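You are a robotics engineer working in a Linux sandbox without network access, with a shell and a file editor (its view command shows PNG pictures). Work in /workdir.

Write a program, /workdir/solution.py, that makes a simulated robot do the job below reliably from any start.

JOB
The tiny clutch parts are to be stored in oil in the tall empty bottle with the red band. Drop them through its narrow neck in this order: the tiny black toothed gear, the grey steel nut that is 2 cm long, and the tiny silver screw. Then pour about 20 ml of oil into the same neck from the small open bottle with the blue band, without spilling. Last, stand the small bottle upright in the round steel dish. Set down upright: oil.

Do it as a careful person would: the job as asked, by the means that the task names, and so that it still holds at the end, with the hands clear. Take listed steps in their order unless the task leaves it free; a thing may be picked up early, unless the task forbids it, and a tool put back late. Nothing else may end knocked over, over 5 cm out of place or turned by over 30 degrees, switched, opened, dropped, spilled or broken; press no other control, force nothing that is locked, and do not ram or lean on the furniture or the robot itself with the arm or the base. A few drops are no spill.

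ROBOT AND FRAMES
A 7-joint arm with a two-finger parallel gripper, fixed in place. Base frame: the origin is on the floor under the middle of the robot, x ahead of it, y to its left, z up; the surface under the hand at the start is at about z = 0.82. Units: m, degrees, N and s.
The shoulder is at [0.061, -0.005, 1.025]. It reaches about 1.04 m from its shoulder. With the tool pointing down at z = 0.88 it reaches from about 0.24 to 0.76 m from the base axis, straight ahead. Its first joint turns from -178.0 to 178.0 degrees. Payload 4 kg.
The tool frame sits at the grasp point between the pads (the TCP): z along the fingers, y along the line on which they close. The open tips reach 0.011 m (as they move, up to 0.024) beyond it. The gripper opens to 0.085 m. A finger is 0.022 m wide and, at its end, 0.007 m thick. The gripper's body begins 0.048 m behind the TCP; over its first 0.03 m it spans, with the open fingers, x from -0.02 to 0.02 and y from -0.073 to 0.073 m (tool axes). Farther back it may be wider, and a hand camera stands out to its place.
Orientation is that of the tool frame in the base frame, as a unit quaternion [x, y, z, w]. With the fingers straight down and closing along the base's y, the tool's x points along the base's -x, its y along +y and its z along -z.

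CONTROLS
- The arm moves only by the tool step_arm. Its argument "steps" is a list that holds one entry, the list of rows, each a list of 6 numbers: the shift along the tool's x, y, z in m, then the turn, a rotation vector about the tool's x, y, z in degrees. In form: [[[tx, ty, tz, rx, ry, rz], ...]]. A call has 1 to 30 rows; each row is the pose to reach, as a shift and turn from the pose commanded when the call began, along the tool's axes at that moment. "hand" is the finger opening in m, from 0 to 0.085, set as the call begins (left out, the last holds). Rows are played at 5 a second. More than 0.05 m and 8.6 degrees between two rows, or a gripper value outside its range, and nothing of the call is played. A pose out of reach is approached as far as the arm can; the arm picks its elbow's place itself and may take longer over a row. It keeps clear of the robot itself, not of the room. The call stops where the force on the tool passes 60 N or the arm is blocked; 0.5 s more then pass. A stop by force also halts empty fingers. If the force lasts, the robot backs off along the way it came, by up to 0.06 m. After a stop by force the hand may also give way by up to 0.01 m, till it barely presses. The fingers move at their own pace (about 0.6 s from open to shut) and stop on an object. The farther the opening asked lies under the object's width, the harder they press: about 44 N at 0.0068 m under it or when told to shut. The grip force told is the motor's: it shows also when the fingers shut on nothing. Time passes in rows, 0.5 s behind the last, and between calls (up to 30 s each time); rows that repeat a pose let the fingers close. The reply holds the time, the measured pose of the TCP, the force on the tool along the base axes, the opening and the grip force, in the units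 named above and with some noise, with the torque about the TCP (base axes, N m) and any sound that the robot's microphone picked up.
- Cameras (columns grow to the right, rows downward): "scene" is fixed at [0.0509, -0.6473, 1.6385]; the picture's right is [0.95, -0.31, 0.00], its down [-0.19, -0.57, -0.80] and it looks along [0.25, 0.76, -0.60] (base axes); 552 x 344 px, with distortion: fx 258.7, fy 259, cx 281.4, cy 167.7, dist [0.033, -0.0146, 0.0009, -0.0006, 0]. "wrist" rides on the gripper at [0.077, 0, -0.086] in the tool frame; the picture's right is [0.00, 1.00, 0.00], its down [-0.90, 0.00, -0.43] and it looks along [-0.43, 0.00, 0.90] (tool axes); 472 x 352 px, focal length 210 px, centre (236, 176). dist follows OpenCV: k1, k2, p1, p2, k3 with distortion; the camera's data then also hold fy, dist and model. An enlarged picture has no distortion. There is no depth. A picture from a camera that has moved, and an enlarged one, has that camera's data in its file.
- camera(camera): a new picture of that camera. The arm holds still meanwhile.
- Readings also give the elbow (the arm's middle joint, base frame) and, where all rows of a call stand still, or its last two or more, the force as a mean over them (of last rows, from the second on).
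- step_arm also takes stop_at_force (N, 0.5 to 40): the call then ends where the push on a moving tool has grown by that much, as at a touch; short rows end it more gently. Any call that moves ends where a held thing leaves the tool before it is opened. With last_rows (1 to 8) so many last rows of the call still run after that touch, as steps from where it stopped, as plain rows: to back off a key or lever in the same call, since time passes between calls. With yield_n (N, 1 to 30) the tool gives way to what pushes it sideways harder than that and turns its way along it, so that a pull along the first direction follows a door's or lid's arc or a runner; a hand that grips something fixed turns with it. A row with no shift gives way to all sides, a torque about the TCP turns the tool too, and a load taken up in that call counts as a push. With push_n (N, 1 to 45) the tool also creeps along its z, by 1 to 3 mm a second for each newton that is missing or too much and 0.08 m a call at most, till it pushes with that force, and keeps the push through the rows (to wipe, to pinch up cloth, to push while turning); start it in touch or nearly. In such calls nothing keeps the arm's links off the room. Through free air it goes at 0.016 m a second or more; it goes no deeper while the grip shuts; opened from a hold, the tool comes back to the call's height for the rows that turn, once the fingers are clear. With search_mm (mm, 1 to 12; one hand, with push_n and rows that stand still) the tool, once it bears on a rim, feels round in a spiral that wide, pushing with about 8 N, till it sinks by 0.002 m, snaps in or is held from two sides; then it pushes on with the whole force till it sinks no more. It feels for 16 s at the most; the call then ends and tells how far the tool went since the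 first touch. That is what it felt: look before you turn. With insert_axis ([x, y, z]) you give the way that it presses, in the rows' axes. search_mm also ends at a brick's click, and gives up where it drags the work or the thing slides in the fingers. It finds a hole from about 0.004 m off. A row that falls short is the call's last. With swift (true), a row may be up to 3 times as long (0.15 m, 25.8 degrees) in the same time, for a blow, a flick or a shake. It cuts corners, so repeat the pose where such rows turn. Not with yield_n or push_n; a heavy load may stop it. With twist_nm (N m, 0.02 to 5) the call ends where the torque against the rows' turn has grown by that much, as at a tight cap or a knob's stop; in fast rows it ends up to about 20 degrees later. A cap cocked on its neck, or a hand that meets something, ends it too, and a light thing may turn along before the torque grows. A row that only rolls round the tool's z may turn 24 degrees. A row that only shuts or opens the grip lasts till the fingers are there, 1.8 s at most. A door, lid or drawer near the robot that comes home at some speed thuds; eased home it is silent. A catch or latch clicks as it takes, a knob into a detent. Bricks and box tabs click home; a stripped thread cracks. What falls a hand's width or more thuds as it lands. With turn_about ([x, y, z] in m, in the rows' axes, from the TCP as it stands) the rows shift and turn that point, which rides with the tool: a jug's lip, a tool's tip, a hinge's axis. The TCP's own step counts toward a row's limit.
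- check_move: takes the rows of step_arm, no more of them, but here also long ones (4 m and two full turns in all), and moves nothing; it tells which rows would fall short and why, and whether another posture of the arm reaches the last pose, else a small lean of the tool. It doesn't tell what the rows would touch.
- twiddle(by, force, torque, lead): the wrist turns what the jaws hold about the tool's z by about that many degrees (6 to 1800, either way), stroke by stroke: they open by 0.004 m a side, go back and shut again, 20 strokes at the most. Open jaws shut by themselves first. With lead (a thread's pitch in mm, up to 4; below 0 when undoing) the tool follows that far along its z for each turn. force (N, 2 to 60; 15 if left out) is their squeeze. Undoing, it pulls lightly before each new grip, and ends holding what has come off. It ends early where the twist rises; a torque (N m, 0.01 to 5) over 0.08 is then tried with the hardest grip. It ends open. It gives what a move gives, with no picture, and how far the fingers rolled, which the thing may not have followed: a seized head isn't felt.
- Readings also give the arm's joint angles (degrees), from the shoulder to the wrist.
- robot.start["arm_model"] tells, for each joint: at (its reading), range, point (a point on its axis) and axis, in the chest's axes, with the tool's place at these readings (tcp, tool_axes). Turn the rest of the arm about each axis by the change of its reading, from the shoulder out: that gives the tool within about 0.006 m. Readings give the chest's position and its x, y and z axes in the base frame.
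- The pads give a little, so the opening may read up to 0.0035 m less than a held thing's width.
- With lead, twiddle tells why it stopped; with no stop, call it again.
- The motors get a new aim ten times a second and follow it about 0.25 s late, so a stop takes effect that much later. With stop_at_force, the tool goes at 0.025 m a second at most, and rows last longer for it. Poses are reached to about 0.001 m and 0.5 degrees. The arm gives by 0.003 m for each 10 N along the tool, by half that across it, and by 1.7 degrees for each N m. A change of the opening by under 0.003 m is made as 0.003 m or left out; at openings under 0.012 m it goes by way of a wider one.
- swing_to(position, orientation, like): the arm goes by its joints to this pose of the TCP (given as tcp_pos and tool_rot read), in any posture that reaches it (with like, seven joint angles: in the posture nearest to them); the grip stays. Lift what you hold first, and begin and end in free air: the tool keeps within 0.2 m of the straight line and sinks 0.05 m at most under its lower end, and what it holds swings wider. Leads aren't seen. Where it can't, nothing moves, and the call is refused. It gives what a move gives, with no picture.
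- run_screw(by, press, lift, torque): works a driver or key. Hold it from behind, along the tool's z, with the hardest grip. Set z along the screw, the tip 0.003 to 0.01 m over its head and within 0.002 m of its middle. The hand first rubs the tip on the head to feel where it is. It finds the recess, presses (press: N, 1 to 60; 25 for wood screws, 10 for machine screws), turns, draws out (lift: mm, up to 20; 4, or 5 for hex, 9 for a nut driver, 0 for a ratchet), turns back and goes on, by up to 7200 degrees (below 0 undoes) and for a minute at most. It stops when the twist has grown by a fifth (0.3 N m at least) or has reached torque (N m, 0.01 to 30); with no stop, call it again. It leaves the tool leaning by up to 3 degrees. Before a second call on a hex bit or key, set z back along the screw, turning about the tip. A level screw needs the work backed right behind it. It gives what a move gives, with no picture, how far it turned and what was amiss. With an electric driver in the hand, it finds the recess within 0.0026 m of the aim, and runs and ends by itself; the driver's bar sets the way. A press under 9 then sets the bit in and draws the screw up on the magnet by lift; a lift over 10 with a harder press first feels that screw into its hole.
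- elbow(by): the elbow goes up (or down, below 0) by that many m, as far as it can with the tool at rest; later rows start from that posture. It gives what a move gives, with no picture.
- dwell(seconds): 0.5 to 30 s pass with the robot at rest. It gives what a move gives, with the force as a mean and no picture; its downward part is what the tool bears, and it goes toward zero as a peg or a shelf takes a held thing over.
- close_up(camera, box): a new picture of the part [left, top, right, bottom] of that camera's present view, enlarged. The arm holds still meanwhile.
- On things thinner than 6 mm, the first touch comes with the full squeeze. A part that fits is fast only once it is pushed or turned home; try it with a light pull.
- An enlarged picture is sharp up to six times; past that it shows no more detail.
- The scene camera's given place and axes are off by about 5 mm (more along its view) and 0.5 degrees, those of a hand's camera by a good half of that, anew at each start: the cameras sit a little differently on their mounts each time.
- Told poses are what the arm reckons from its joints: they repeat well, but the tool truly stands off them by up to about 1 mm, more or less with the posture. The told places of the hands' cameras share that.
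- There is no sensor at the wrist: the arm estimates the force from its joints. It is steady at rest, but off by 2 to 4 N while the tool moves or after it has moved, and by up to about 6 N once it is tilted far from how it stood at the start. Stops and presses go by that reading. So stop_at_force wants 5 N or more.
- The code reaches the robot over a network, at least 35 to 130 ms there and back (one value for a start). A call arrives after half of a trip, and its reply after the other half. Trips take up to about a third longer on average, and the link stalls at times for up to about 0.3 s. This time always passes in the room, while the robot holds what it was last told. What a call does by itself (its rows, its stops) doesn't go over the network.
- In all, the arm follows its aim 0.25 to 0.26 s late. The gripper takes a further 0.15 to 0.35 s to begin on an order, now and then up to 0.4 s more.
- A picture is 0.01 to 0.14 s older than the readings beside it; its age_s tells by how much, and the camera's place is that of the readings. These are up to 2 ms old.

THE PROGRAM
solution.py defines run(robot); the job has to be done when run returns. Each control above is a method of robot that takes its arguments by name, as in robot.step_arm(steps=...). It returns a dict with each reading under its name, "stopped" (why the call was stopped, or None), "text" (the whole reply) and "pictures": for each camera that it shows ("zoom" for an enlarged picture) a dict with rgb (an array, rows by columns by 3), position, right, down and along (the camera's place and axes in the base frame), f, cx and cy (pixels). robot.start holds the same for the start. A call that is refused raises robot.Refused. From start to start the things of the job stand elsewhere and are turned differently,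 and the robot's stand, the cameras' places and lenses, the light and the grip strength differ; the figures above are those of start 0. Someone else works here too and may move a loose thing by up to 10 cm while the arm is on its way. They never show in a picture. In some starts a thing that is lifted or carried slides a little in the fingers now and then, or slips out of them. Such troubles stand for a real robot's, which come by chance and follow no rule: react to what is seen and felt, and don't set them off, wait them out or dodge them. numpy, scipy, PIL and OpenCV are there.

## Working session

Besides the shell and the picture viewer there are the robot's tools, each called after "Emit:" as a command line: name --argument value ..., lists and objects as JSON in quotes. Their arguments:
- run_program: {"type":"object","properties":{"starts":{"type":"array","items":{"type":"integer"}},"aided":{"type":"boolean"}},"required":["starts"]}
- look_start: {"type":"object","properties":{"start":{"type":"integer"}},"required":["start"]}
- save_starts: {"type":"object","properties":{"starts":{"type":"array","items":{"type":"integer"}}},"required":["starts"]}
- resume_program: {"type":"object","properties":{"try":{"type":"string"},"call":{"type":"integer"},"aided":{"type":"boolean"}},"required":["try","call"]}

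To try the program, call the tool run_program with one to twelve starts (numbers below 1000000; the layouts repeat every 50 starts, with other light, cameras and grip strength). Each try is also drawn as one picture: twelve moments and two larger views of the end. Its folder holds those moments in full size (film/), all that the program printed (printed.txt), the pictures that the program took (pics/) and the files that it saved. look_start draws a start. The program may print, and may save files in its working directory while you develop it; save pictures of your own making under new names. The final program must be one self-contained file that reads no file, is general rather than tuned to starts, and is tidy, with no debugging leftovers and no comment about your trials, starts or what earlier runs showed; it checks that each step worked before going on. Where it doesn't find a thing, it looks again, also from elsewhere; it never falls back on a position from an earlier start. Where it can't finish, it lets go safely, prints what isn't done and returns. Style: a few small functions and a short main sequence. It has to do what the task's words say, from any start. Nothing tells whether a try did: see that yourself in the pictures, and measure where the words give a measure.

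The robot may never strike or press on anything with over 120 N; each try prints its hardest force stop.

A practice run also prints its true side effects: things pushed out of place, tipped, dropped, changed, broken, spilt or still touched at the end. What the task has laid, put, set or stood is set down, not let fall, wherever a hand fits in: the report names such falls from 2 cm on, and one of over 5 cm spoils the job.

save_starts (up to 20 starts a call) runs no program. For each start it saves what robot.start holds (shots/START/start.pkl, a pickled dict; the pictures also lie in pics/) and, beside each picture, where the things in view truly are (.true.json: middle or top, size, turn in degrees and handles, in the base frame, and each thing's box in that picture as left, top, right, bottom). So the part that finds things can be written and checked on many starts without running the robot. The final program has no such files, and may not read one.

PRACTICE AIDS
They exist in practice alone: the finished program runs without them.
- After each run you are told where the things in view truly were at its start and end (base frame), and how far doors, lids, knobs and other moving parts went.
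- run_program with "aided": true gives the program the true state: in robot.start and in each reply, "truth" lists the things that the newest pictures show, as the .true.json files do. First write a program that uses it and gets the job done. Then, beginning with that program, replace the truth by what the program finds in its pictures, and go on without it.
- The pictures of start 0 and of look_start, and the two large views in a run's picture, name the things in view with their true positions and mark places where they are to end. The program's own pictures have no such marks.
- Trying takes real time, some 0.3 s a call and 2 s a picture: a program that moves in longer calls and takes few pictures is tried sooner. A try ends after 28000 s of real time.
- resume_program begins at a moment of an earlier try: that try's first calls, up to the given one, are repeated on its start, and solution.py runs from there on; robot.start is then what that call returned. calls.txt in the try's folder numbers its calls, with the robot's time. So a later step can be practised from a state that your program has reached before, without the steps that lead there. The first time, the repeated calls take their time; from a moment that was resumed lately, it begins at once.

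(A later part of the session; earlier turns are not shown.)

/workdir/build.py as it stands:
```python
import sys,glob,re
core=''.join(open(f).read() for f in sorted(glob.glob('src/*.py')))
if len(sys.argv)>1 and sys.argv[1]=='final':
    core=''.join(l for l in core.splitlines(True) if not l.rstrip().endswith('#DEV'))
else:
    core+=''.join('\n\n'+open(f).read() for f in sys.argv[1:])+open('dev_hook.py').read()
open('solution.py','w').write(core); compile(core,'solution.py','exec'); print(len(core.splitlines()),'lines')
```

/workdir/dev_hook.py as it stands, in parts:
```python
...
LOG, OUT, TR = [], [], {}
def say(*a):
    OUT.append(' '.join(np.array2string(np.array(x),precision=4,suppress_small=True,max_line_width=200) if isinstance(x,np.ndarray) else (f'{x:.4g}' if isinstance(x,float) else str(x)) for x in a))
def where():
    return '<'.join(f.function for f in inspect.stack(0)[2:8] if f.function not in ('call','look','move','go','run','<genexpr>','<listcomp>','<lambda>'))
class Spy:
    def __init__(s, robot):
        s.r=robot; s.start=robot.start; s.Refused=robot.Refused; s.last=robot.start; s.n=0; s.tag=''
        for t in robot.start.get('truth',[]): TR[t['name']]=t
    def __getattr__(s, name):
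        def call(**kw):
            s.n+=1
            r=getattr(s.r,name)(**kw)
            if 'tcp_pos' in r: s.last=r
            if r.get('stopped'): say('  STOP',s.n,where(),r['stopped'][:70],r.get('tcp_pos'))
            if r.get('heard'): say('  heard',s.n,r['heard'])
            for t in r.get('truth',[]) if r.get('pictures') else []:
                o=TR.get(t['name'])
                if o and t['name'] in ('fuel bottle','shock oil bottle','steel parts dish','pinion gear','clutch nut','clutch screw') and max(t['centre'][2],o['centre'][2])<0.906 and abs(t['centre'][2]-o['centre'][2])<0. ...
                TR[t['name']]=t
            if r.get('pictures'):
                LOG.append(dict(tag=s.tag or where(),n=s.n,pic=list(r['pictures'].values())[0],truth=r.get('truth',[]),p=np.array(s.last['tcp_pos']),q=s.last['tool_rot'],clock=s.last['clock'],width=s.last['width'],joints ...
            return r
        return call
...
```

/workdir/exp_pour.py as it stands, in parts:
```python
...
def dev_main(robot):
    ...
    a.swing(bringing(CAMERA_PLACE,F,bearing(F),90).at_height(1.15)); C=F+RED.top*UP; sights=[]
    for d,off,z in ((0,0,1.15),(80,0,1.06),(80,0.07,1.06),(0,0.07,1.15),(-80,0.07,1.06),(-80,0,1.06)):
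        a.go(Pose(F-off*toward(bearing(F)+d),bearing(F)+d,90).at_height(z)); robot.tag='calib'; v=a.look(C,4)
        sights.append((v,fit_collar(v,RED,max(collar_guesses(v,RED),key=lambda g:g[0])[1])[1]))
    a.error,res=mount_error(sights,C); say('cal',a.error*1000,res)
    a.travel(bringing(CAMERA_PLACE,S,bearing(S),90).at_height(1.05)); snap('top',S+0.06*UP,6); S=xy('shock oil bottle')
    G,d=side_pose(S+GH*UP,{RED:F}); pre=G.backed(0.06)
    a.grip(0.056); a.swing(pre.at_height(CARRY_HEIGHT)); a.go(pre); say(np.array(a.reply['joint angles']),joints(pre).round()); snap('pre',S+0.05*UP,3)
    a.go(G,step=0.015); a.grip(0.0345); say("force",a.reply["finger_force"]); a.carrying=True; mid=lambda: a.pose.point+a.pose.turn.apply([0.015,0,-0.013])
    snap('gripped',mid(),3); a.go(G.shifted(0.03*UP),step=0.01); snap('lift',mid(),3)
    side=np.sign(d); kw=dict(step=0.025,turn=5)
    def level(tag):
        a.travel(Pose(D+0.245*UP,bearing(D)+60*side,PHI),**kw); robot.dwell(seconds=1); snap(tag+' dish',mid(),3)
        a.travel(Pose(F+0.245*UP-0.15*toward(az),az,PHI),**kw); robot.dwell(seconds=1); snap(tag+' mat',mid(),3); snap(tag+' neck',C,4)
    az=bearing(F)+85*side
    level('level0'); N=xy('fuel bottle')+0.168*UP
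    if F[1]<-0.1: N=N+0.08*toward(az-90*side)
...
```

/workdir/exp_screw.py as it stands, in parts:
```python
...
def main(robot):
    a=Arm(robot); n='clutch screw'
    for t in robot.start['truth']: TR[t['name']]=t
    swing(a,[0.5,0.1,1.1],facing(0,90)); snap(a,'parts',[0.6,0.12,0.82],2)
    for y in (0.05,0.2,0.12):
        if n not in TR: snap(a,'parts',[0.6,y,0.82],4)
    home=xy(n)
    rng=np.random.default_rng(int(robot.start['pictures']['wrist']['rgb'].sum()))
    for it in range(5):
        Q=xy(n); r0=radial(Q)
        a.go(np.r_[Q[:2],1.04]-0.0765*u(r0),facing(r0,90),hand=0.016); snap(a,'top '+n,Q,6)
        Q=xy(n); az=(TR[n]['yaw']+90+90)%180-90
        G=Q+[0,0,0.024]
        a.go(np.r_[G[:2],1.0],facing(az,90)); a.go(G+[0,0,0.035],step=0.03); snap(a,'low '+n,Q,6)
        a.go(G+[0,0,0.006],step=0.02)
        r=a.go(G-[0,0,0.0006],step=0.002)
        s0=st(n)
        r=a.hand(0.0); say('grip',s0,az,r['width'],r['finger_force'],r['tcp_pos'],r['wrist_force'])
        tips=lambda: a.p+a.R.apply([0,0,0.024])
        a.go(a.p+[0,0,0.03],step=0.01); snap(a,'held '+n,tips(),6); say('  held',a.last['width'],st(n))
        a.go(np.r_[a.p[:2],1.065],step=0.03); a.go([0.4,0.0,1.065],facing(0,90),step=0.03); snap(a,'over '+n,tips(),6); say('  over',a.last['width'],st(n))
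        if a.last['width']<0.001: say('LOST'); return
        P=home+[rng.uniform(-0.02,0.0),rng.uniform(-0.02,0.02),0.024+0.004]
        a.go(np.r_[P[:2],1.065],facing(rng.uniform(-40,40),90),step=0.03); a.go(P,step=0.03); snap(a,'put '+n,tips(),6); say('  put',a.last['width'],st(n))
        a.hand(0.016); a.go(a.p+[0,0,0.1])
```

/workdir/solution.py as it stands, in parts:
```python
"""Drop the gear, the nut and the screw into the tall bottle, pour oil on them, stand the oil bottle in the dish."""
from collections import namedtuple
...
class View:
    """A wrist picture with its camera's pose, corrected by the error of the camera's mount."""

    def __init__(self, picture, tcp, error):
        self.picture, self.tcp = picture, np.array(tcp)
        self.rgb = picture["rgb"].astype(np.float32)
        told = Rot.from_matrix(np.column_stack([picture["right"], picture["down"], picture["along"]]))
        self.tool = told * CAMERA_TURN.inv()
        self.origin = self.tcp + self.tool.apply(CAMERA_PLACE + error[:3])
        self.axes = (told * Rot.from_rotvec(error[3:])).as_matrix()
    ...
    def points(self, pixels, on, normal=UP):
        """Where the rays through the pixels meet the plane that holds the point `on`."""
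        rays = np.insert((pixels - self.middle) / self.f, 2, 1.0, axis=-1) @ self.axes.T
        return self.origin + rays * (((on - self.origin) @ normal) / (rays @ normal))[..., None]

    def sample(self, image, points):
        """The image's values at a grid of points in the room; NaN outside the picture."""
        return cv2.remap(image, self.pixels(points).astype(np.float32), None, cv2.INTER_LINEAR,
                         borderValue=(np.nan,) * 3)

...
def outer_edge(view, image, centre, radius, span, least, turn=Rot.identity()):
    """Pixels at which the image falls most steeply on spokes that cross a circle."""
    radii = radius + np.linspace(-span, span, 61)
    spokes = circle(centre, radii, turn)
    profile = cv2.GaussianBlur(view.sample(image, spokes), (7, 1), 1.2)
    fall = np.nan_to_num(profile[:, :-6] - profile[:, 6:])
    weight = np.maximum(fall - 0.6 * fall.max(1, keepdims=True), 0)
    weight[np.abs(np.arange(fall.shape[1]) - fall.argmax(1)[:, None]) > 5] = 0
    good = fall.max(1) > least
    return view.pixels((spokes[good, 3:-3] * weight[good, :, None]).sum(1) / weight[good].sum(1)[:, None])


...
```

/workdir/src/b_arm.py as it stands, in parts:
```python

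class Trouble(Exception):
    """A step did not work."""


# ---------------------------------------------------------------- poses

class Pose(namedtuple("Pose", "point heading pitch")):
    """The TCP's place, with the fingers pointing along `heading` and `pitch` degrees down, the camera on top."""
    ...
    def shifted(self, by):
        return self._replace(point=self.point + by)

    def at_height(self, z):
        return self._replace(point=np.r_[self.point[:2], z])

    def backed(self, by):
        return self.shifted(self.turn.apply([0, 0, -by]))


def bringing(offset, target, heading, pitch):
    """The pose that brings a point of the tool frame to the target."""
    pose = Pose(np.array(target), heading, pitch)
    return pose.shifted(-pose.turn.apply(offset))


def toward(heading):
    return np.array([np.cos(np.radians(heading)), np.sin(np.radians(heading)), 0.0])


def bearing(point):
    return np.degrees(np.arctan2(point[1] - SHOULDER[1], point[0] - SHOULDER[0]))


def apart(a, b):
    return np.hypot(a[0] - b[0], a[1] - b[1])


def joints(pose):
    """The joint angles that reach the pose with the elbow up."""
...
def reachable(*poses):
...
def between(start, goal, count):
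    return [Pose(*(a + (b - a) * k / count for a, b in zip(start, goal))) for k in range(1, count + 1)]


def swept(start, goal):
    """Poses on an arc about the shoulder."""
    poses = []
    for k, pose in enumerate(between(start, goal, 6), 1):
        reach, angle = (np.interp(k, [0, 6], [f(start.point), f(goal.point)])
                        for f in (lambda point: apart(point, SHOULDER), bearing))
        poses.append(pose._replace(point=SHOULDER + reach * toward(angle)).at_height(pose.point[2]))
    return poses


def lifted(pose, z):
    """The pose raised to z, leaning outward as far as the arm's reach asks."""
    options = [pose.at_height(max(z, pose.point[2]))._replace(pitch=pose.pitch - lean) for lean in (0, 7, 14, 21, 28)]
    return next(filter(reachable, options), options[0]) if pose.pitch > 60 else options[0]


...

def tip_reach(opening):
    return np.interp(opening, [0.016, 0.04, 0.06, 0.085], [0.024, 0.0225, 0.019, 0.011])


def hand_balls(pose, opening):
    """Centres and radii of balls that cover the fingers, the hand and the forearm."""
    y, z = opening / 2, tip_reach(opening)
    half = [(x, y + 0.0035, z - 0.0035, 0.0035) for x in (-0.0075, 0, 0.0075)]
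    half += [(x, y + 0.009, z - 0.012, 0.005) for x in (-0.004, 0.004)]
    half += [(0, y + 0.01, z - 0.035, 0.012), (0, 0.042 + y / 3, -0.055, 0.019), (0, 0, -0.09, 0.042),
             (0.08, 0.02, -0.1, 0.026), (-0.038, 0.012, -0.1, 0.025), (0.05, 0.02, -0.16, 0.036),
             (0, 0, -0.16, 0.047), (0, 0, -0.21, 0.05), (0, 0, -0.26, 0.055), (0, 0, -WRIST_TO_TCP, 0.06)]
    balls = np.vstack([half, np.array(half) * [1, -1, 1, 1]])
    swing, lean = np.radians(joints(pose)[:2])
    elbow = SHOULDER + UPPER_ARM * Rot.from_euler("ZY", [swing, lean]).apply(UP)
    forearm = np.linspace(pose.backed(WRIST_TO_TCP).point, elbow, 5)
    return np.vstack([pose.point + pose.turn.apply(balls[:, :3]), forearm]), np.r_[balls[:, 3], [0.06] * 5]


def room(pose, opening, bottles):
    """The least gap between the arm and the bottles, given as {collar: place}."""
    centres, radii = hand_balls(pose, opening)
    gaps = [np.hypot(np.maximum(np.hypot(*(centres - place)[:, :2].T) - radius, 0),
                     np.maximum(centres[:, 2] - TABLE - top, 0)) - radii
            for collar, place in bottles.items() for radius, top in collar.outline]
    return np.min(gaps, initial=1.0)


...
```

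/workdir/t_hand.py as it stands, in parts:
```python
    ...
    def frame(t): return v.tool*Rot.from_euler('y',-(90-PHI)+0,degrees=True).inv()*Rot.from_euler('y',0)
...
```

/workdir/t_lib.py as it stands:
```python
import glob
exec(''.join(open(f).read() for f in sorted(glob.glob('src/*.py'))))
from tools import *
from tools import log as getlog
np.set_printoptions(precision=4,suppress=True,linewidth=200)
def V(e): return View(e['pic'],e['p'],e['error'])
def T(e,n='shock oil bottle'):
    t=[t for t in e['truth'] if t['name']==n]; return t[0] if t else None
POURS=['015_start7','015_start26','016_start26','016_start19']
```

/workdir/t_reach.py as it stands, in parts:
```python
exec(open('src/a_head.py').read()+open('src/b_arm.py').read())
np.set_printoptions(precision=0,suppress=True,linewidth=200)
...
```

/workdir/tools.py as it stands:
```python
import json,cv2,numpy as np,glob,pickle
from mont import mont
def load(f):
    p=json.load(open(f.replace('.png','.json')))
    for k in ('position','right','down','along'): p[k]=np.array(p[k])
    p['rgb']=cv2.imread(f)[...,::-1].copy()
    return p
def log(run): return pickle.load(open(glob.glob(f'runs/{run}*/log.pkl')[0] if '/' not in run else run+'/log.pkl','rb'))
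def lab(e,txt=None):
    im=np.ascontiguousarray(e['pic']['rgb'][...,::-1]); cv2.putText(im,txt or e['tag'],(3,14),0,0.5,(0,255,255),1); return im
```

```bash
cd /workdir && cp -r src src_old && cat > src/a_head.py <<'E'
"""Drop the gear, the nut and the screw into the tall bottle, pour oil on them, stand the oil bottle in the dish."""
from collections import namedtuple
from itertools import product

import cv2
import numpy as np
from scipy.optimize import least_squares
from scipy.spatial.transform import Rotation as Rot

UP = np.array([0.0, 0.0, 1.0])
SHOULDER = np.array([0.06, 0.0, 1.025])
UPPER_ARM, FOREARM, WRIST_TO_TCP, TIP = 0.4208, 0.3143, 0.3095, 0.024
CAMERA_PLACE = np.array([0.0764, 0.0, -0.0866])
CAMERA_TURN = Rot.from_euler("YZ", [-25.53, 90], degrees=True)
FOCAL, FRAME = 209.5, np.array([472, 352])

TABLE = 0.82
MIDDLE = np.array([0.47, 0.0, TABLE])
SAFE_HEIGHT, CARRY_HEIGHT = TABLE + 0.23, TABLE + 0.25
NECK_TOP, DISH_FLOOR = 0.168, 0.004
LIP_HEIGHT, LIP_RADIUS, OIL_RADIUS = 0.088, 0.0075, 0.0178
PART_OPENING, BOTTLE_OPENING, BOTTLE_GRIP_HEIGHT, BOTTLE_PITCH = 0.015, 0.056, 0.035, 40
OIL_ML, ML_PER_DEGREE, DEGREES_TO_LIP = 20, 2.05, 2.5


class Trouble(Exception):
    """A step did not work."""
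E
python - <<'E'
s=open('src/b_arm.py').read()
s=s.replace('''

class Trouble(Exception):
    """A step did not work."""
''','')
a=s.index('def swept('); b=s.index('def lifted(')
s=s[:a]+'''def at_reach(pose, reach):
    return pose._replace(point=SHOULDER + reach * toward(bearing(pose.point))).at_height(pose.point[2])


def arc(start, goal):
    """Poses on an arc about the shoulder."""
    reaches, angles = (np.linspace(f(start.point), f(goal.point), 7)[1:] for f in (lambda p: apart(p, SHOULDER), bearing))
    return [pose._replace(point=SHOULDER + reach * toward(angle)).at_height(pose.point[2])
            for pose, reach, angle in zip(between(start, goal, 6), reaches, angles)]


def way(start, goal):
    """The arc between two poses, or a wider one where the hand has room to turn."""
    if reachable(*arc(start, goal)):
        return arc(start, goal)
    return [at_reach(start, 0.48), *arc(at_reach(start, 0.48), at_reach(goal, 0.48)), goal]


'''+s[b:]
a=s.index('def tip_reach('); b=s.index('def hand_balls(')
s=s[:a]+s[b:]
s=s.replace("opening / 2, tip_reach(opening)","opening / 2, np.interp(opening, [0.016, 0.06, 0.085], [TIP, 0.019, 0.011])")
a=s.index('def room(')
s=s[:a]+'''def room(pose, opening, places):
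    """The least gap between the arm and the vessels, given as {vessel: place}."""
    centres, radii = hand_balls(pose, opening)
    gaps = [np.hypot(np.maximum(np.hypot(*(centres - place)[:, :2].T) - radius, 0),
                     np.maximum(centres[:, 2] - TABLE - top, 0)) - radii
            for vessel, place in places.items() for radius, top in vessel.outline]
    return np.min(gaps, initial=1.0)


# ---------------------------------------------------------------- the arm

class Arm:
    """The arm with its gripper and camera, where it has seen the vessels, and how it holds the oil bottle."""

    def __init__(self, robot):
        self.robot, self.reply = robot, robot.start
        self.error, self.places, self.hold = np.zeros(6), {}, None

    @property
    def pose(self):
        point, axes = np.array(self.reply["tcp_pos"]), Rot.from_quat(self.reply["tool_rot"]).as_matrix().T
        heading = np.degrees(np.arctan2(axes[1][1], axes[1][0])) + 90
        heading = (heading - bearing(point) + 180) % 360 - 180 + bearing(point)
        return Pose(point, heading, np.degrees(np.arctan2(-axes[2][2], axes[2] @ toward(heading))))

    @property
    def side(self):
        return 1 if self.pose.heading > bearing(self.pose.point) else -1

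    @property
    def holding(self):
        return self.reply["width"] > 0.002 and self.reply["finger_force"] > 5

    def swing(self, pose):
        self.reply = self.robot.swing_to(position=pose.point.tolist(), orientation=pose.turn.as_quat().tolist(),
                                         like=joints(pose).tolist())

    def move(self, *goals, step=0.04, turn=7.0, **options):
        """Go through the goals on straight lines; return those that were not reached."""
        if self.hold:
            step, turn = min(step, 0.025), min(turn, 5)
        poses = [self.pose]
        for goal in goals:
            last = poses[-1]
            rows = max(np.linalg.norm(goal.point - last.point) / step,
                       np.hypot(goal.heading - last.heading, goal.pitch - last.pitch) / turn)
            poses += between(last, goal, int(rows) + 1)
        for first in range(1, len(poses), 29):
            part, here = poses[first:first + 29], self.pose.point
            back = Rot.from_quat(self.reply["tool_rot"]).inv()
            rows = [[*back.apply(p.point - here), *(back * p.turn).as_rotvec(degrees=True)] for p in part + part[-1:]]
            self.reply = self.robot.step_arm(steps=[np.array(rows).tolist()], **options)
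            if self.reply["stopped"] or np.linalg.norm(self.pose.point - part[-1].point) > 0.005:
                return poses[first + np.argmin([np.linalg.norm(p.point - self.pose.point) for p in part]):]
        return []

    def go(self, *goals, **options):
        """Move through free air."""
        for _ in range(3):
            loaded = self.holding
            goals = self.move(*goals, **options)
            if loaded and not self.holding:
                raise Trouble("what the fingers held slipped out")
            if not goals:
                return
            if "left the tool" not in (self.reply["stopped"] or ""):
                break
        raise Trouble("the arm did not get where it was sent")

    def rise(self):
        start, height = self.pose, CARRY_HEIGHT if self.hold else SAFE_HEIGHT
        if start.point[2] < height - 0.01:
            self.go(start.at_height(min(start.point[2] + 0.06, height)), lifted(start, height))

    def travel(self, goal):
        """Go to the goal by a way above the bottles."""
        self.rise()
        above = lifted(goal, CARRY_HEIGHT if self.hold else SAFE_HEIGHT)
        self.go(*way(self.pose, above), goal.at_height(min(goal.point[2] + 0.06, above.point[2])), goal)

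    def grip(self, opening):
        self.reply = self.robot.step_arm(steps=[[[0.0] * 6] * 5], hand=opening)

    def wait(self, seconds):
        self.reply = self.robot.dwell(seconds=seconds)

    def look(self, point, zoom):
        """An enlarged picture about the point."""
        local = CAMERA_TURN.inv().apply(self.pose.turn.inv().apply(point - self.pose.point) - CAMERA_PLACE)
        size = np.ceil(FRAME / zoom)
        corner = np.clip(np.round(FRAME / 2 + FOCAL * local[:2] / local[2] - size / 2), 0, FRAME - size)
        reply = self.robot.close_up(camera="wrist", box=np.r_[corner, corner + size].astype(int).tolist())
        return View(reply["pictures"]["zoom"], self.pose.point, self.error)
'''
open('src/b_arm.py','w').write(s)
E
cat > src/c_view.py <<'E'


# ---------------------------------------------------------------- pictures

class View:
    """A wrist picture with its camera's pose, corrected by the error of the camera's mount."""

    def __init__(self, picture, tcp, error):
        self.picture, self.tcp = picture, np.array(tcp)
        self.rgb = picture["rgb"].astype(np.float32)
        told = Rot.from_matrix(np.column_stack([picture["right"], picture["down"], picture["along"]]))
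        self.tool = told * CAMERA_TURN.inv()
        self.origin = self.tcp + self.tool.apply(CAMERA_PLACE + error[:3])
        self.axes = (told * Rot.from_rotvec(error[3:])).as_matrix()
        self.f, self.middle = picture["f"], np.array([picture["cx"], picture["cy"]]) - 0.5

    def pixels(self, points):
        local = (points - self.origin) @ self.axes
        return self.middle + self.f * local[..., :2] / np.maximum(local[..., 2:], 1e-6)

    def points(self, pixels, on, normal=UP):
        """Where the rays through the pixels meet the plane that holds the point `on`."""
        rays = np.insert((pixels - self.middle) / self.f, 2, 1.0, axis=-1) @ self.axes.T
        return self.origin + rays * (((on - self.origin) @ normal) / (rays @ normal))[..., None]

    def sample(self, image, points):
        """The image's values at a grid of points in the room; NaN outside the picture."""
        return cv2.remap(image, self.pixels(points).astype(np.float32), None, cv2.INTER_LINEAR,
                         borderValue=(np.nan,) * 3)

    def plan(self, height, step):
        """A level grid of points at this height above the table that covers the picture."""
        corners = self.points(FRAME * np.array([[0, 0], [0, 1], [1, 0], [1, 1]]), (TABLE + height) * UP)
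        x, y = (np.arange(low, high, step) for low, high in zip(corners.min(0)[:2], corners.max(0)[:2]))
        return np.stack(np.meshgrid(x, y, [TABLE + height], indexing="ij"), -1)[:, :, 0]


def patch(centre, reach, turn=Rot.identity()):
    """A square grid of points, a millimetre apart."""
    n = np.arange(-reach, reach, 0.001)
    return centre + np.stack(np.meshgrid(n, n, [0.0]), -1)[:, :, 0] @ turn.as_matrix().T


def circle(centre, radii, turn=Rot.identity(), degrees=np.arange(0, 360, 4)):
    """Points on spokes, by angle and radius."""
    spokes = turn.apply([toward(angle) for angle in degrees])
    return centre + spokes[:, None] * np.reshape(radii, (-1, 1))


def light(rgb):
    return cv2.dilate(rgb.max(-1), np.ones((7, 7))) + 30


def redness(rgb):
    return (rgb[..., 0] - rgb[..., 1:].max(-1)) / light(rgb)


def blueness(rgb):
    return (rgb[..., 2] - rgb[..., 0]) / light(rgb)


def yellowness(rgb):
    return (rgb[..., :2].mean(-1) - rgb[..., 2]) / (rgb[..., 1] + rgb[..., 2] + 40)


def edginess(rgb):
    slope = np.hypot(*np.gradient(np.log(cv2.GaussianBlur(rgb, (0, 0), 0.8) + 30), axis=(0, 1)))
    return np.minimum(10 * slope.max(-1), 0.4)


# ---------------------------------------------------------------- the vessels, each known by a ring

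Vessel = namedtuple("Vessel", "name mark radius width top thickness zoom outline")
TALL = Vessel("tall bottle", redness, 0.01491, 0.003, 0.1525, 0.0012, 3.5, ((0.034, 0.115), (0.026, 0.135), (0.015, 0.168)))
OIL = Vessel("oil bottle", blueness, 0.01107, 0.0034, 0.0717, 0.0004, 3.5, ((0.019, 0.06), (0.011, 0.088)))
DISH = Vessel("dish", edginess, 0.059, 0.003, 0.025, 0.0, 2, ((0.058, 0.025),))


def ring_guesses(view, vessel, grid, least):
    """The points of a millimetre grid about which the vessel's ring shows in most sectors, the best first."""
    image, r = np.nan_to_num(view.sample(vessel.mark(view.rgb), grid)).clip(0.05, 1), vessel.radius
    n = np.arange(-round(1000 * r) - 4, round(1000 * r) + 5) / 1000
    radius, sector = np.hypot(*np.meshgrid(n, n)), np.floor(np.arctan2(*np.meshgrid(n, n)) * 6 / np.pi) % 12
    bands = [(r - vessel.width, r), (0.001, r - 0.005), (r + 0.001, r + 0.004)]
    score = 0
    for k in range(12):
        masks = [(sector == k) & (radius > inner) & (radius < outer) for inner, outer in bands]
        ring, *beside = (cv2.filter2D(image, -1, mask / mask.sum()) for mask in masks)
        score += np.clip((ring - np.max(beside, 0)) / 0.12, -1, 1) / 12
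    score += 0.01 * cv2.blur(score, (5, 5))
    peaks = (score == cv2.dilate(score, np.ones((21, 21)))) & (score > least)
    view.scores = np.sort(score[peaks])[::-1]  #DEV
    return list(grid[peaks][np.argsort(-score[peaks])])


def outer_edge(view, image, centre, radius, span, turn):
    """Pixels at which the image falls most steeply on spokes that cross a circle."""
    spokes = circle(centre, radius + np.linspace(-span, span, 61), turn)
    profile = cv2.GaussianBlur(view.sample(image, spokes), (7, 1), 1.2)
    fall = np.nan_to_num(profile[:, :-6] - profile[:, 6:])
    weight = np.maximum(fall - 0.6 * fall.max(1, keepdims=True), 0)
    weight[np.abs(np.arange(fall.shape[1]) - fall.argmax(1)[:, None]) > 5] = 0
    good = fall.max(1) > 0.07
    return view.pixels((spokes[good, 3:-3] * weight[good, :, None]).sum(1) / weight[good].sum(1)[:, None])


def ring_misfit(view, edge, centre, vessel, axis=UP):
    """How far the edge pixels lie outside the outline of the ring whose top is at `centre`, in mm."""
    faces = (centre, centre - vessel.thickness * axis)
    reach = [np.linalg.norm(view.points(edge, face, axis) - face, axis=1) for face in faces]
    return 1000 * (np.minimum(*reach) - vessel.radius)


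def fit_ring(view, vessel, guess, turn=Rot.identity(), leans=(-0.01, 0.01)):
    """The ring's middle near `guess`, its lean about its y axis, and its edge pixels; None if it is not there."""
    def leaning(x):
        return turn * Rot.from_euler("y", x[3], degrees=True)

    def misfit(x):
        return ring_misfit(view, edge, x[:3] / 1000, vessel, leaning(x).apply(UP))

    x, image = np.r_[1000 * guess, np.clip(0, *leans)], vessel.mark(view.rgb)
    for span, scale in ((0.003, 0.2), (0.0015, 0.07)):
        edge = outer_edge(view, image, x[:3] / 1000, vessel.radius, span, leaning(x))
        if len(edge) < 30:
            return None
        x = least_squares(misfit, x, loss="cauchy", f_scale=scale,
                          bounds=([-np.inf] * 3 + [leans[0]], [np.inf] * 3 + [leans[1]])).x
    close = np.abs(misfit(x)) < 0.3
    return (x[:3] / 1000, x[3], edge[close]) if close.sum() >= 30 else None


def mount_error(sightings, place):
    """The error of the camera's mount that best explains sightings of the tall bottle, and the misfit left."""
    def misfits(x):
        top = np.r_[x[6:], TABLE + TALL.top]
        return np.concatenate([ring_misfit(View(view.picture, view.tcp, x[:6]), edge, top, TALL)
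                               for view, edge in sightings] + [x[:3] / 0.003, x[3:6] / 0.005])
    fit = least_squares(misfits, np.r_[np.zeros(6), place[:2]], x_scale=0.001)
    return fit.x[:6], np.sqrt(np.mean(fit.fun ** 2))
E
cat > src/d_parts.py <<'E'


# ---------------------------------------------------------------- the small parts

Blob = namedtuple("Blob", "point length width heading shade teeth hole clearance")
Part = namedtuple("Part", "name lengths grips")


def disc(size):
    return cv2.getStructuringElement(cv2.MORPH_ELLIPSE, (2 * round(size / 2) + 1,) * 2)


def things_mask(view, step):
    """A plan of the table: its grid, its brightness over the mat's, and where something lies on it."""
    grid = view.plan(0.003, step)
    grey = view.sample(cv2.GaussianBlur(view.rgb[..., 1:].mean(-1), (0, 0), 0.8), grid)
    seen = np.isfinite(grey)
    grey = np.where(seen, grey / np.nanmedian(grey), 1).astype(np.float32)
    pixel = np.linalg.norm(view.origin - grid[seen].mean(0)) / view.f
    slope = np.hypot(*np.gradient(grey)) * pixel / step
    edges = (slope > max(0.03, 4 * np.median(slope[seen]))) | ~seen
    edges = cv2.morphologyEx(edges.astype(np.uint8), cv2.MORPH_CLOSE, disc(0.001 / step))
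    _, labels, stats, _ = cv2.connectedComponentsWithStats(1 - edges, connectivity=4)
    mat = (stats[:, cv2.CC_STAT_AREA] * step ** 2 > 0.012 ** 2) & (np.arange(len(stats)) > 0)
    mat &= np.abs(np.bincount(labels.ravel(), grey.ravel()) / stats[:, cv2.CC_STAT_AREA] - 1) < 0.45
    mask = cv2.erode((~mat[labels]).astype(np.uint8), disc(3 * pixel / step))
    return grid, grey, cv2.morphologyEx(mask, cv2.MORPH_OPEN, disc(0.0018 / step))


def toothiness(view, point):
    """The share of the contrast on a small circle near the point that comes from ten teeth."""
    shares, grey = [], view.rgb.mean(-1)
    for shift in product(np.arange(-0.0012, 0.0013, 0.0003), np.arange(-0.0012, 0.0013, 0.0003), [0.005]):
        power = np.abs(np.fft.rfft(view.sample(grey, circle(point + shift, [0.0034, 0.0038])).mean(1))[1:]) ** 2
        shares.append(power[9] / (power.sum() + 1))
    return max(shares)


def blobs(view, step, lengths):
    """The small things that lie by themselves on the table and whose length is in this range."""
    grid, grey, mask = things_mask(view, step)
    _, labels, stats, _ = cv2.connectedComponentsWithStats(mask)
    areas = stats[:, cv2.CC_STAT_AREA] * step ** 2
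    for label in np.flatnonzero((areas > 0.0045 ** 2) & (areas < 0.018 ** 2)):
        points, shades = grid[labels == label], grey[labels == label]
        point = points.mean(0)
        axes = np.linalg.svd(points[:, :2] - point[:2], full_matrices=False)[2]
        length, width = np.ptp(points[:, :2] @ axes.T, axis=0)
        if label and lengths[0] < length < lengths[1] and width < 0.016:
            radius = np.linalg.norm(points - point, axis=1)
            hole = np.percentile(shades[radius < 0.0022], 80) / np.percentile(shades, 80)
            others = ((mask == 1) & (labels != label)).astype(np.uint8)
            gap = step * (cv2.distanceTransform(1 - others, cv2.DIST_L2, 5) - cv2.distanceTransform(others, cv2.DIST_L2, 5))
            yield Blob(np.r_[point[:2], TABLE], length, width, np.degrees(np.arctan2(*axes[0, ::-1])),
                       np.percentile(shades, 70), toothiness(view, point), hole, gap_reader(gap, grid[0, 0], step))


def gap_reader(gap, corner, step):
    """A function that tells how near some points come to the things of a plan."""
    def clearance(points):
        rows, columns = np.clip((points - corner)[:, :2] / step, 0, np.array(gap.shape) - 1).astype(int).T
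        return gap[rows, columns].min()
    return clearance


ANY_WAY = np.arange(0, 360, 5)


def gear_grips(blob):
    """If the blob is the gear: the headings it may be taken with, and the finger tips' height."""
    if blob.width > 0.0075 and blob.length < 0.0115 and blob.teeth > 0.4:
        return ANY_WAY, 0.003
    if blob.width > 0.0075 and blob.length < 0.014 and blob.shade < 0.9:
        return ANY_WAY, 0.001


def nut_grips(blob):
    if 0.018 < blob.length and 0.008 < blob.width < 0.0135 and blob.shade < 1.5:
        return blob.heading + np.array([0, 180]), 0.001
    if blob.length < 0.0135 and blob.width > 0.0085 and blob.teeth < 0.3 and blob.hole > 0.7 and blob.shade > 0.9:
        return ANY_WAY, 0.0055


def screw_grips(blob):
    if 0.0075 < blob.length < 0.011 and blob.width < 0.0072 and blob.shade > 1.15:
        return blob.heading + np.array([90, 270]), -0.0008


GEAR = Part("gear", (0.007, 0.018), gear_grips)
NUT = Part("nut", (0.008, 0.028), nut_grips)
SCREW = Part("screw", (0.006, 0.014), screw_grips)
E
cat > src/e_find.py <<'E'


# ---------------------------------------------------------------- finding things

def viewpoint(arm, point, height=0.32):
    """A pose that shows the point from straight above, or over the top of the carried bottle; None if out of reach."""
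    if arm.hold:
        options = [Pose(point - 0.16 * toward(heading), heading, arm.hold.pitch).at_height(CARRY_HEIGHT)
                   for heading in bearing(point) + arm.side * np.array([85, 65, 45, 25, 0])]
    else:
        options = [bringing(CAMERA_PLACE, np.r_[point[:2], TABLE + height], bearing(point), pitch)
                   for pitch in (90, 80, 70, 60)]
    return next(filter(reachable, options), None)


def search(arm, near, within, spacing, height, guesses):
    """Look over the table outward from `near`, and bring the camera to each place that `guesses` names."""
    tiles = [near + spacing * np.array([i, j, 0]) for i, j in product(range(-8, 9), repeat=2)]
    tiles = [tile for tile in tiles if 0.2 < tile[0] < 0.82 and abs(tile[1]) < 0.62 and apart(tile, near) < within]
    tried = []
    for tile in sorted(tiles, key=lambda tile: apart(tile, near)):
        if viewpoint(arm, tile, height):
            arm.travel(viewpoint(arm, tile, height))
            for guess in guesses(tile):
                guess = np.r_[guess[:2], TABLE]
                if viewpoint(arm, guess) and sum(apart(guess, other) < 0.008 for other in tried) < 2:
                    tried.append(guess)
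                    arm.travel(viewpoint(arm, guess))
                    yield guess


def sight(arm, vessel, near, least=0.5):
    """Look at the vessel and note its place; return the view and its ring's edge, or None if it is not there."""
    top = near + vessel.top * UP
    view = arm.look(top, vessel.zoom)
    for guess in ring_guesses(view, vessel, patch(top, vessel.radius + 0.025), least)[:1]:
        centre, _, edge = (guess, 0, ()) if vessel is DISH else fit_ring(view, vessel, guess) or (None,) * 3
        if centre is not None:
            arm.places[vessel] = view.points(view.pixels(centre), top) - vessel.top * UP
            say("  sight", vessel.name, view.scores, len(edge), miss(vessel.name, arm.places[vessel]))  #DEV
            return view, edge
    say("  no sight", vessel.name, view.scores)  #DEV


def find_vessel(arm, vessel):
    def guesses(tile):
        view = arm.look(tile, 1.8)
        return ring_guesses(view, vessel, view.plan(vessel.top, 0.001), 0.35)[:2]

    for height in (0.48, 0.38):
        for guess in search(arm, arm.places.get(vessel, MIDDLE), 1, 0.2, height, guesses):
            if sight(arm, vessel, guess):
                return arm.places[vessel]
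    raise Trouble(f"the {vessel.name} was not found")


def find_part(arm, part, near, within, skip):
    """The blob of the part, or None; the places in `skip` have been tried in vain."""
    def guesses(tile):
        points = [blob.point for blob in blobs(arm.look(tile, 2.5), 0.0004, part.lengths) if blob.hole > 0]
        return [point for point in points if apart(point, arm.places[TALL]) > 0.035]

    for guess in search(arm, near, within, 0.13, 0.32, guesses):
        for blob in blobs(arm.look(guess, 6), 0.0002, part.lengths):
            say("  blob", part.name, blob.point[:2], *(round(1000 * v, 1) for v in blob[1:3]), np.array(blob[4:7]).round(2), bool(part.grips(blob)), nearest(blob.point))  #DEV
            if part.grips(blob) and apart(blob.point, guess) < 0.012 and sum(apart(blob.point, p) < 0.004 for p in skip) < 2:
                return blob


def calibrate(arm):
    """Find how the camera sits on its mount, from the tall bottle's band seen from six sides."""
    place, sightings = find_vessel(arm, TALL), []
    for turn, back, height in ((0, 0, 0.33), (80, 0, 0.24), (80, 0.07, 0.24), (0, 0.07, 0.33), (-80, 0.07, 0.24), (-80, 0, 0.24)):
        heading = bearing(place) + turn
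        arm.go(lifted(Pose(place - back * toward(heading), heading, 90), TABLE + height))
        sightings.append(sight(arm, TALL, place, 0.3))
    sightings = [sighting for sighting in sightings if sighting]
    error, misfit = mount_error(sightings, place)
    say("calibration", 1000 * error, misfit, len(sightings))  #DEV
    if len(sightings) < 5 or misfit > 0.3:
        raise Trouble("the views of the tall bottle do not agree")
    arm.error = error


def survey(arm):
    arm.swing(viewpoint(arm, MIDDLE, 0.48))
    calibrate(arm)
    for vessel in (TALL, OIL, DISH):
        find_vessel(arm, vessel)
E
cat > src/f_drop.py <<'E'


# ---------------------------------------------------------------- dropping the parts

FINGER_TIPS = np.array(list(product(np.linspace(-0.011, 0.011, 9), (-0.0145, -0.011, -0.0075, 0.0075, 0.011, 0.0145), [TIP])))


def plan_pinch(arm, part, blob):
    """The pose that pinches the part clear of its neighbours, and the part's place in the tool frame."""
    headings, height = part.grips(blob)
    options = []
    for heading, pitch, shift in product(headings, (90, 97, 83, 104, 76, 111, 69), np.linspace(-0.006, 0.006, 7)):
        turn = (heading - bearing(blob.point) + 180) % 360 - 180
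        spot = np.array([shift, 0, TIP])
        pose = bringing(spot, blob.point, bearing(blob.point) + turn, pitch)
        tips = pose.point + pose.turn.apply(FINGER_TIPS)
        raised = TABLE - tips[:, 2].min()
        merit = min(blob.clearance(tips), 0.003) - 0.15 * abs(shift) - raised - 1e-5 * abs(turn) - 1e-4 * abs(pitch - 90)
        options.append((merit, pose.shifted((raised + height) * UP), spot))
    for _, pose, spot in sorted(options, key=lambda option: -option[0]):
        poses = [pose, pose.shifted(0.03 * UP), pose.shifted(0.06 * UP)]
        if reachable(*poses) and min(room(p, PART_OPENING, arm.places) for p in poses) > 0.006:
            say("  pinch", pose.heading, pose.pitch, spot[0], blob.clearance(pose.point + pose.turn.apply(FINGER_TIPS)), room(pose, PART_OPENING, arm.places))  #DEV
            return pose, spot
    raise Trouble(f"there is no room to take the {part.name}")


def pick(arm, part, blob):
    """Take the part up; return its place in the tool frame."""
    pose, spot = plan_pinch(arm, part, blob)
    arm.grip(PART_OPENING)
    arm.travel(pose.shifted(0.03 * UP))
    arm.move(pose.shifted(0.008 * UP), step=0.005, stop_at_force=10)
    arm.go(pose.shifted(0.008 * UP), step=0.005, stop_at_force=10)
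    arm.move(pose, step=0.002, stop_at_force=12)
    if arm.pose.point[2] < pose.point[2] + 0.002:
        arm.grip(0.0)
    say("  gripped", part.name, arm.reply["width"], arm.reply["finger_force"], 1000 * (arm.pose.point - pose.point), arm.reply["wrist_force"])  #DEV
    if not arm.holding or arm.reply["width"] > 0.012:
        arm.grip(PART_OPENING)
        raise Trouble(f"the {part.name} was not caught")
    arm.go(pose.shifted(0.035 * UP), step=0.01)
    return spot


def drop(arm, spot):
    """Let the held part fall into the tall bottle's neck."""
    def over_neck(height):
        return bringing(spot, arm.places[TALL] + (NECK_TOP + height) * UP, bearing(arm.places[TALL]), 90)

    for _ in range(3):
        arm.travel(over_neck(0.05))
        aim = arm.places[TALL]
        if not sight(arm, TALL, aim):
            find_vessel(arm, TALL)
        elif apart(aim, arm.places[TALL]) < 0.004:
            arm.go(over_neck(0.016), step=0.01)
            arm.move(over_neck(0.004), step=0.003, stop_at_force=6)
            arm.look(arm.pose.point - TIP * UP, 4)  #DEV
            say("  drop", arm.reply["width"], inhand(arm))  #DEV
            arm.grip(PART_OPENING)
            return
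    raise Trouble("the tall bottle's neck was not seen")


def put_down(arm):
    """Lay what the fingers pinch back on the table, where it was taken from."""
    arm.travel(arm.taken_at.shifted(0.03 * UP))
    arm.move(arm.taken_at, step=0.003, stop_at_force=6)
    arm.grip(PART_OPENING)


def store_part(arm, part):
    """Drop the part through the neck, and again if it is then seen lying beside the bottle."""
    near, dropped, in_vain = arm.part_place, False, []
    for _ in range(8):
        blob = find_part(arm, part, near, 0.14 if dropped else 1, in_vain)
        if blob is None and dropped:
            return
        if blob is None:
            raise Trouble(f"the {part.name} was not found")
        near = arm.part_place = blob.point
        try:
            spot = pick(arm, part, blob)
            dropped = False
            drop(arm, spot)
            near, dropped = arm.places[TALL], True
        except Trouble as trouble:
            say("  trouble", trouble)  #DEV
            in_vain.append(blob.point)
            if arm.holding:
                raise
            near = np.r_[arm.pose.point[:2], TABLE]
    raise Trouble(f"the {part.name} could not be brought into the bottle")
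E
cat > src/g_oil.py <<'E'


# ---------------------------------------------------------------- the oil bottle

class Hold(namedtuple("Hold", "collar pitch")):
    """The oil bottle in the hand: its band's middle in the tool frame, and the pitch at which it is upright."""

    @property
    def turn(self):
        return Rot.from_euler("y", 90 + self.pitch, degrees=True)

    def point(self, height, forward=0.0):
        return self.collar + self.turn.apply([-forward, 0, height - OIL.top])


def first_hold():
    hold = Hold(np.zeros(3), BOTTLE_PITCH)
    return hold._replace(collar=-hold.point(BOTTLE_GRIP_HEIGHT))


def track(arm):
    """Look how the bottle sits in the hand; return the view, and whether it has slid."""
    hold, pose = arm.hold, arm.pose
    top, turn = pose.point + pose.turn.apply(hold.collar), pose.turn * hold.turn
    view = arm.look(top, 2.5)
    to_camera = CAMERA_PLACE - hold.collar
    facing = np.degrees(np.arctan2(-to_camera[2], to_camera[0]))
    for guess in ring_guesses(view, OIL, patch(top, 0.032, turn), 0.2)[:2]:
        fit = fit_ring(view, OIL, guess, turn, (-30, facing - 2 - hold.pitch))
        if fit and arm.holding:
            collar = view.tool.inv().apply(fit[0] - view.tcp)
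            slid = np.linalg.norm(collar - hold.collar) > 0.0012
            say("  track", view.scores, 1000 * collar, hold.pitch + fit[1], len(fit[2]), slid, "tilt", pose.pitch - hold.pitch, true_tilt())  #DEV
            if slid:
                arm.hold = Hold(collar, hold.pitch + fit[1])
            return view, slid
    raise Trouble("the oil bottle is not seen in the hand")


def plan_side(arm, hold, foot, others):
    """The pose from the side that has the held bottle stand at `foot`, well clear of the other vessels."""
    options = []
    for turn in range(-120, 121, 10):
        pose = bringing(hold.point(0), foot, bearing(foot) + turn, hold.pitch)
        poses = [pose, pose.backed(0.03), pose.backed(0.06)]
        if reachable(*poses, *(p.at_height(CARRY_HEIGHT) for p in poses)):
            gap = min(room(p, BOTTLE_OPENING, {vessel: arm.places[vessel] for vessel in others}) for p in poses)
            options.append((min(gap, 0.03) - 0.0001 * abs(turn), gap, pose))
    _, gap, pose = max(options, key=lambda option: option[0], default=(0, 0, None))
    say("  side", gap, pose and pose.heading - bearing(foot))  #DEV
    if gap < 0.004:
        raise Trouble("there is no room for the hand beside the oil bottle")
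    return pose


def take_bottle(arm):
    """Take the oil bottle from the side and lift it, unless it is in the hand already."""
    if arm.hold and arm.holding:
        return
    arm.hold = None
    arm.grip(BOTTLE_OPENING)
    place = find_vessel(arm, OIL)
    pose = plan_side(arm, first_hold(), place, (TALL, DISH))
    arm.travel(pose.backed(0.06).at_height(CARRY_HEIGHT))
    arm.swing(pose.backed(0.06).at_height(CARRY_HEIGHT))
    arm.go(pose.backed(0.06), step=0.03)
    if not sight(arm, OIL, place) or apart(place, arm.places[OIL]) > 0.005:
        raise Trouble("the oil bottle is not where it was")
    pose = pose.shifted((arm.places[OIL] - place) / 2)
    arm.go(pose, step=0.012)
    arm.grip(0.0)
    say("  gripped bottle", arm.reply["width"], arm.reply["finger_force"])  #DEV
    if not 0.033 < arm.reply["width"] < 0.041:
        release(arm)
        raise Trouble("the oil bottle was not caught")
    arm.hold = first_hold()
    track(arm)
    arm.go(pose.shifted(0.03 * UP), step=0.01)
    track(arm)


def release(arm):
    arm.grip(BOTTLE_OPENING)
    arm.hold = None
    arm.go(arm.pose.backed(0.06), step=0.012)


def oil_left(arm):
    """The oil in the held bottle in ml, from the width of its surface while the bottle is upright."""
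    track(arm)
    arm.travel(viewpoint(arm, arm.places[TALL]))
    arm.wait(1.5)
    view, _ = track(arm)
    image, turn = yellowness(cv2.GaussianBlur(view.rgb, (0, 0), 0.8)), view.tool * arm.hold.turn
    levels, sides, edges = np.arange(0.008, 0.057, 0.00025), np.r_[50:105:2, -50:-105:-2], []
    for level in levels:
        centre = view.tcp + view.tool.apply(arm.hold.point(level))
        inside, outside = view.sample(image, circle(centre, OIL_RADIUS + np.array([-0.0003, 0.0003]), turn, sides)).T
        edges.append(np.clip(np.nan_to_num(inside - outside), -0.05, 0.05).mean())
    say("  level", 1000 * levels[np.argmax(edges)], max(edges))  #DEV
    return 1e6 * np.pi * OIL_RADIUS ** 2 * levels[np.argmax(edges)]


def oil_in_neck(arm, view):
    """Whether oil has run up the neck far enough to hide the far side of the blue band."""
    centre = view.tcp + view.tool.apply(arm.hold.collar)
    band = circle(centre, OIL.radius - np.array([0.0008, 0.0013, 0.0018]), view.tool * arm.hold.turn, range(170, 191, 2))
    say("    blue", float(view.sample(blueness(view.rgb), band).mean()))  #DEV
    return view.sample(blueness(view.rgb), band).mean() < 0.05


def pour(arm, amount):
    """Tilt the bottle over the neck until the oil comes, then on by as much as gives `amount`; stop if it slides."""
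    heading = bearing(arm.places[TALL]) + 85 * arm.side

    def tilted(tilt):
        back, height = (np.interp(tilt, [0, 40, 60, 90], row) for row in ([0.03, 0.003, 0.003, 0.003], [0.085, 0.04, 0.015, 0.006]))
        lip = arm.places[TALL] + (NECK_TOP + height) * UP - back * toward(heading)
        return bringing(arm.hold.point(LIP_HEIGHT, LIP_RADIUS), lip, heading, arm.hold.pitch + tilt)

    arm.travel(tilted(0))
    try:
        for tilt in (20, 40, 52, 60):
            track(arm)
            arm.go(tilted(tilt), step=0.015, turn=4)
            aim = arm.places[TALL]
            if tilt >= 40 and not (sight(arm, TALL, aim, 0.3) and apart(aim, arm.places[TALL]) < 0.004):
                raise Trouble("the tall bottle is not where it was")
        end, held = None, 0
        while held < 4 and (end or tilt < 105):
            view, slid = track(arm)
            if slid and end:
                return
            if end is None and oil_in_neck(arm, view):
                end = min(tilt + DEGREES_TO_LIP + amount / ML_PER_DEGREE, 108)
                say("  onset", tilt, end)  #DEV
            held += tilt == end
            tilt = min(tilt + 1, end or np.inf)
            arm.go(tilted(tilt), step=0.01, turn=3)
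    finally:
        if arm.holding:
            arm.go(*(tilted(back) for back in (70, 55, 40, 0) if back < tilt), step=0.02, turn=4)


def pour_oil(arm):
    """Pour until the level in the oil bottle has sunk by the amount asked."""
    for _ in range(4):
        take_bottle(arm)
        arm.rise()
        arm.travel(viewpoint(arm, arm.places[TALL]))
        if not sight(arm, TALL, arm.places[TALL], 0.3):
            find_vessel(arm, TALL)
        left = oil_left(arm)
        arm.oil_at_start = arm.oil_at_start or left
        missing = OIL_ML - (arm.oil_at_start - left)
        say("oil", left, "missing", missing)  #DEV
        if missing < 3:
            return
        pour(arm, min(missing, OIL_ML))
    raise Trouble("too little oil came out")


def set_down(arm, foot, others):
    """Stand the held bottle at `foot` and draw the hand back."""
    for height in (0.1, 0.04, 0.012):
        track(arm)
        pose = plan_side(arm, arm.hold, foot, others)
        (arm.travel if height == 0.1 else arm.go)(pose.shifted(height * UP))
    arm.move(pose.shifted(-0.01 * UP), step=0.002, stop_at_force=6)
    say("  set", 1000 * (arm.pose.point - pose.point), arm.reply["stopped"])  #DEV
    if arm.pose.point[2] > pose.point[2] + 0.007:
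        raise Trouble("something is under the oil bottle")
    arm.places[OIL] = np.r_[foot[:2], TABLE]
    release(arm)


def stand_in_dish(arm):
    take_bottle(arm)
    track(arm)
    arm.travel(viewpoint(arm, arm.places[DISH]))
    if not sight(arm, DISH, arm.places[DISH], 0.35):
        find_vessel(arm, DISH)
    set_down(arm, arm.places[DISH] + DISH_FLOOR * UP, (TALL,))
    arm.travel(viewpoint(arm, arm.places[OIL]))
    if not (sight(arm, OIL, arm.places[OIL]) and sight(arm, DISH, arm.places[DISH], 0.35)
            and apart(arm.places[OIL], arm.places[DISH]) < 0.022):
        raise Trouble("the oil bottle does not stand in the dish")
E
cat > src/h_main.py <<'E'


# ---------------------------------------------------------------- the job

def attempt(arm, step, tries=4):
    """Run a step until it works; return what went wrong last, or None."""
    for _ in range(tries):
        try:
            return step(arm)
        except (Trouble, arm.robot.Refused) as trouble:
            say("TROUBLE", trouble, where())  #DEV
            problem = trouble
    return problem


def let_go(arm):
    """Put down what the hand holds, and lift it clear."""
    if arm.holding and arm.hold:
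        set_down(arm, arm.places[OIL], (TALL, DISH))
    elif arm.holding:
        put_down(arm)
    arm.rise()


def run(robot):
    arm = Arm(robot)
    steps = [("find the bottles and the dish", survey),
             ("drop in the gear", lambda arm: store_part(arm, GEAR)),
             ("drop in the nut", lambda arm: store_part(arm, NUT)),
             ("drop in the screw", lambda arm: store_part(arm, SCREW)),
             ("pour the oil", pour_oil),
             ("stand the oil bottle in the dish", stand_in_dish)]
    for number, (name, step) in enumerate(steps):
        say("STEP", name, arm.reply["clock"])  #DEV
        problem = attempt(arm, step)
        if problem:
            attempt(arm, let_go)
            print(f"Stopped, as {problem}. Not done: {', '.join(name for name, _ in steps[number:])}.")
            return
E
sed -i 's/self.error, self.places, self.hold = np.zeros(6), {}, None/self.error, self.places, self.hold = np.zeros(6), {}, None\n        self.part_place, self.taken_at, self.oil_at_start = MIDDLE, None, None/' src/b_arm.py
sed -i 's/^    arm.go(pose.shifted(0.035 \* UP), step=0.01)/    arm.taken_at = pose\n&/' src/f_drop.py
python - <<'E'
s=open('dev_hook.py').read()
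s=s.replace("class Spy:","""TRUE_NAMES={'tall bottle':'fuel bottle','oil bottle':'shock oil bottle','dish':'steel parts dish'}
def miss(name,p):
    t=TR.get(TRUE_NAMES[name]); return (1000*(p[:2]-t['centre'][:2])).round(1) if t and t['centre'] else ''
def nearest(p):
    ts=[t for t in TR.values() if t['centre']]
    if not ts: return ''
    t=min(ts,key=lambda t:apart(t['centre'],p)); return f"{t['name']} {1000*apart(t['centre'],p):.1f}"
def true_tilt(): return TR.get('shock oil bottle',{}).get('tilt')
def inhand(arm):
    ts=[TR[n] for n in ('pinion gear','clutch nut','clutch screw') if n in TR and TR[n]['centre']]
    if not ts: return ''
    t=min(ts,key=lambda t:np.linalg.norm(arm.pose.point-t['centre'])); return f"{t['name']} off neck {(1000*(np.array(t['centre'])-TR['fuel bottle']['centre'])).round(1)}"
class Spy:""")
s=s.replace("if o and t['name']","if o and o['centre'] and t['centre'] and t['name']")
open('dev_hook.py','w').write(s)
s=open('t_lib.py').read()
s=s.replace("from tools import *","def say(*a): pass\nfrom tools import *")
open('t_lib.py','w').write(s)
E
python build.py
```

```text
919 lines
```

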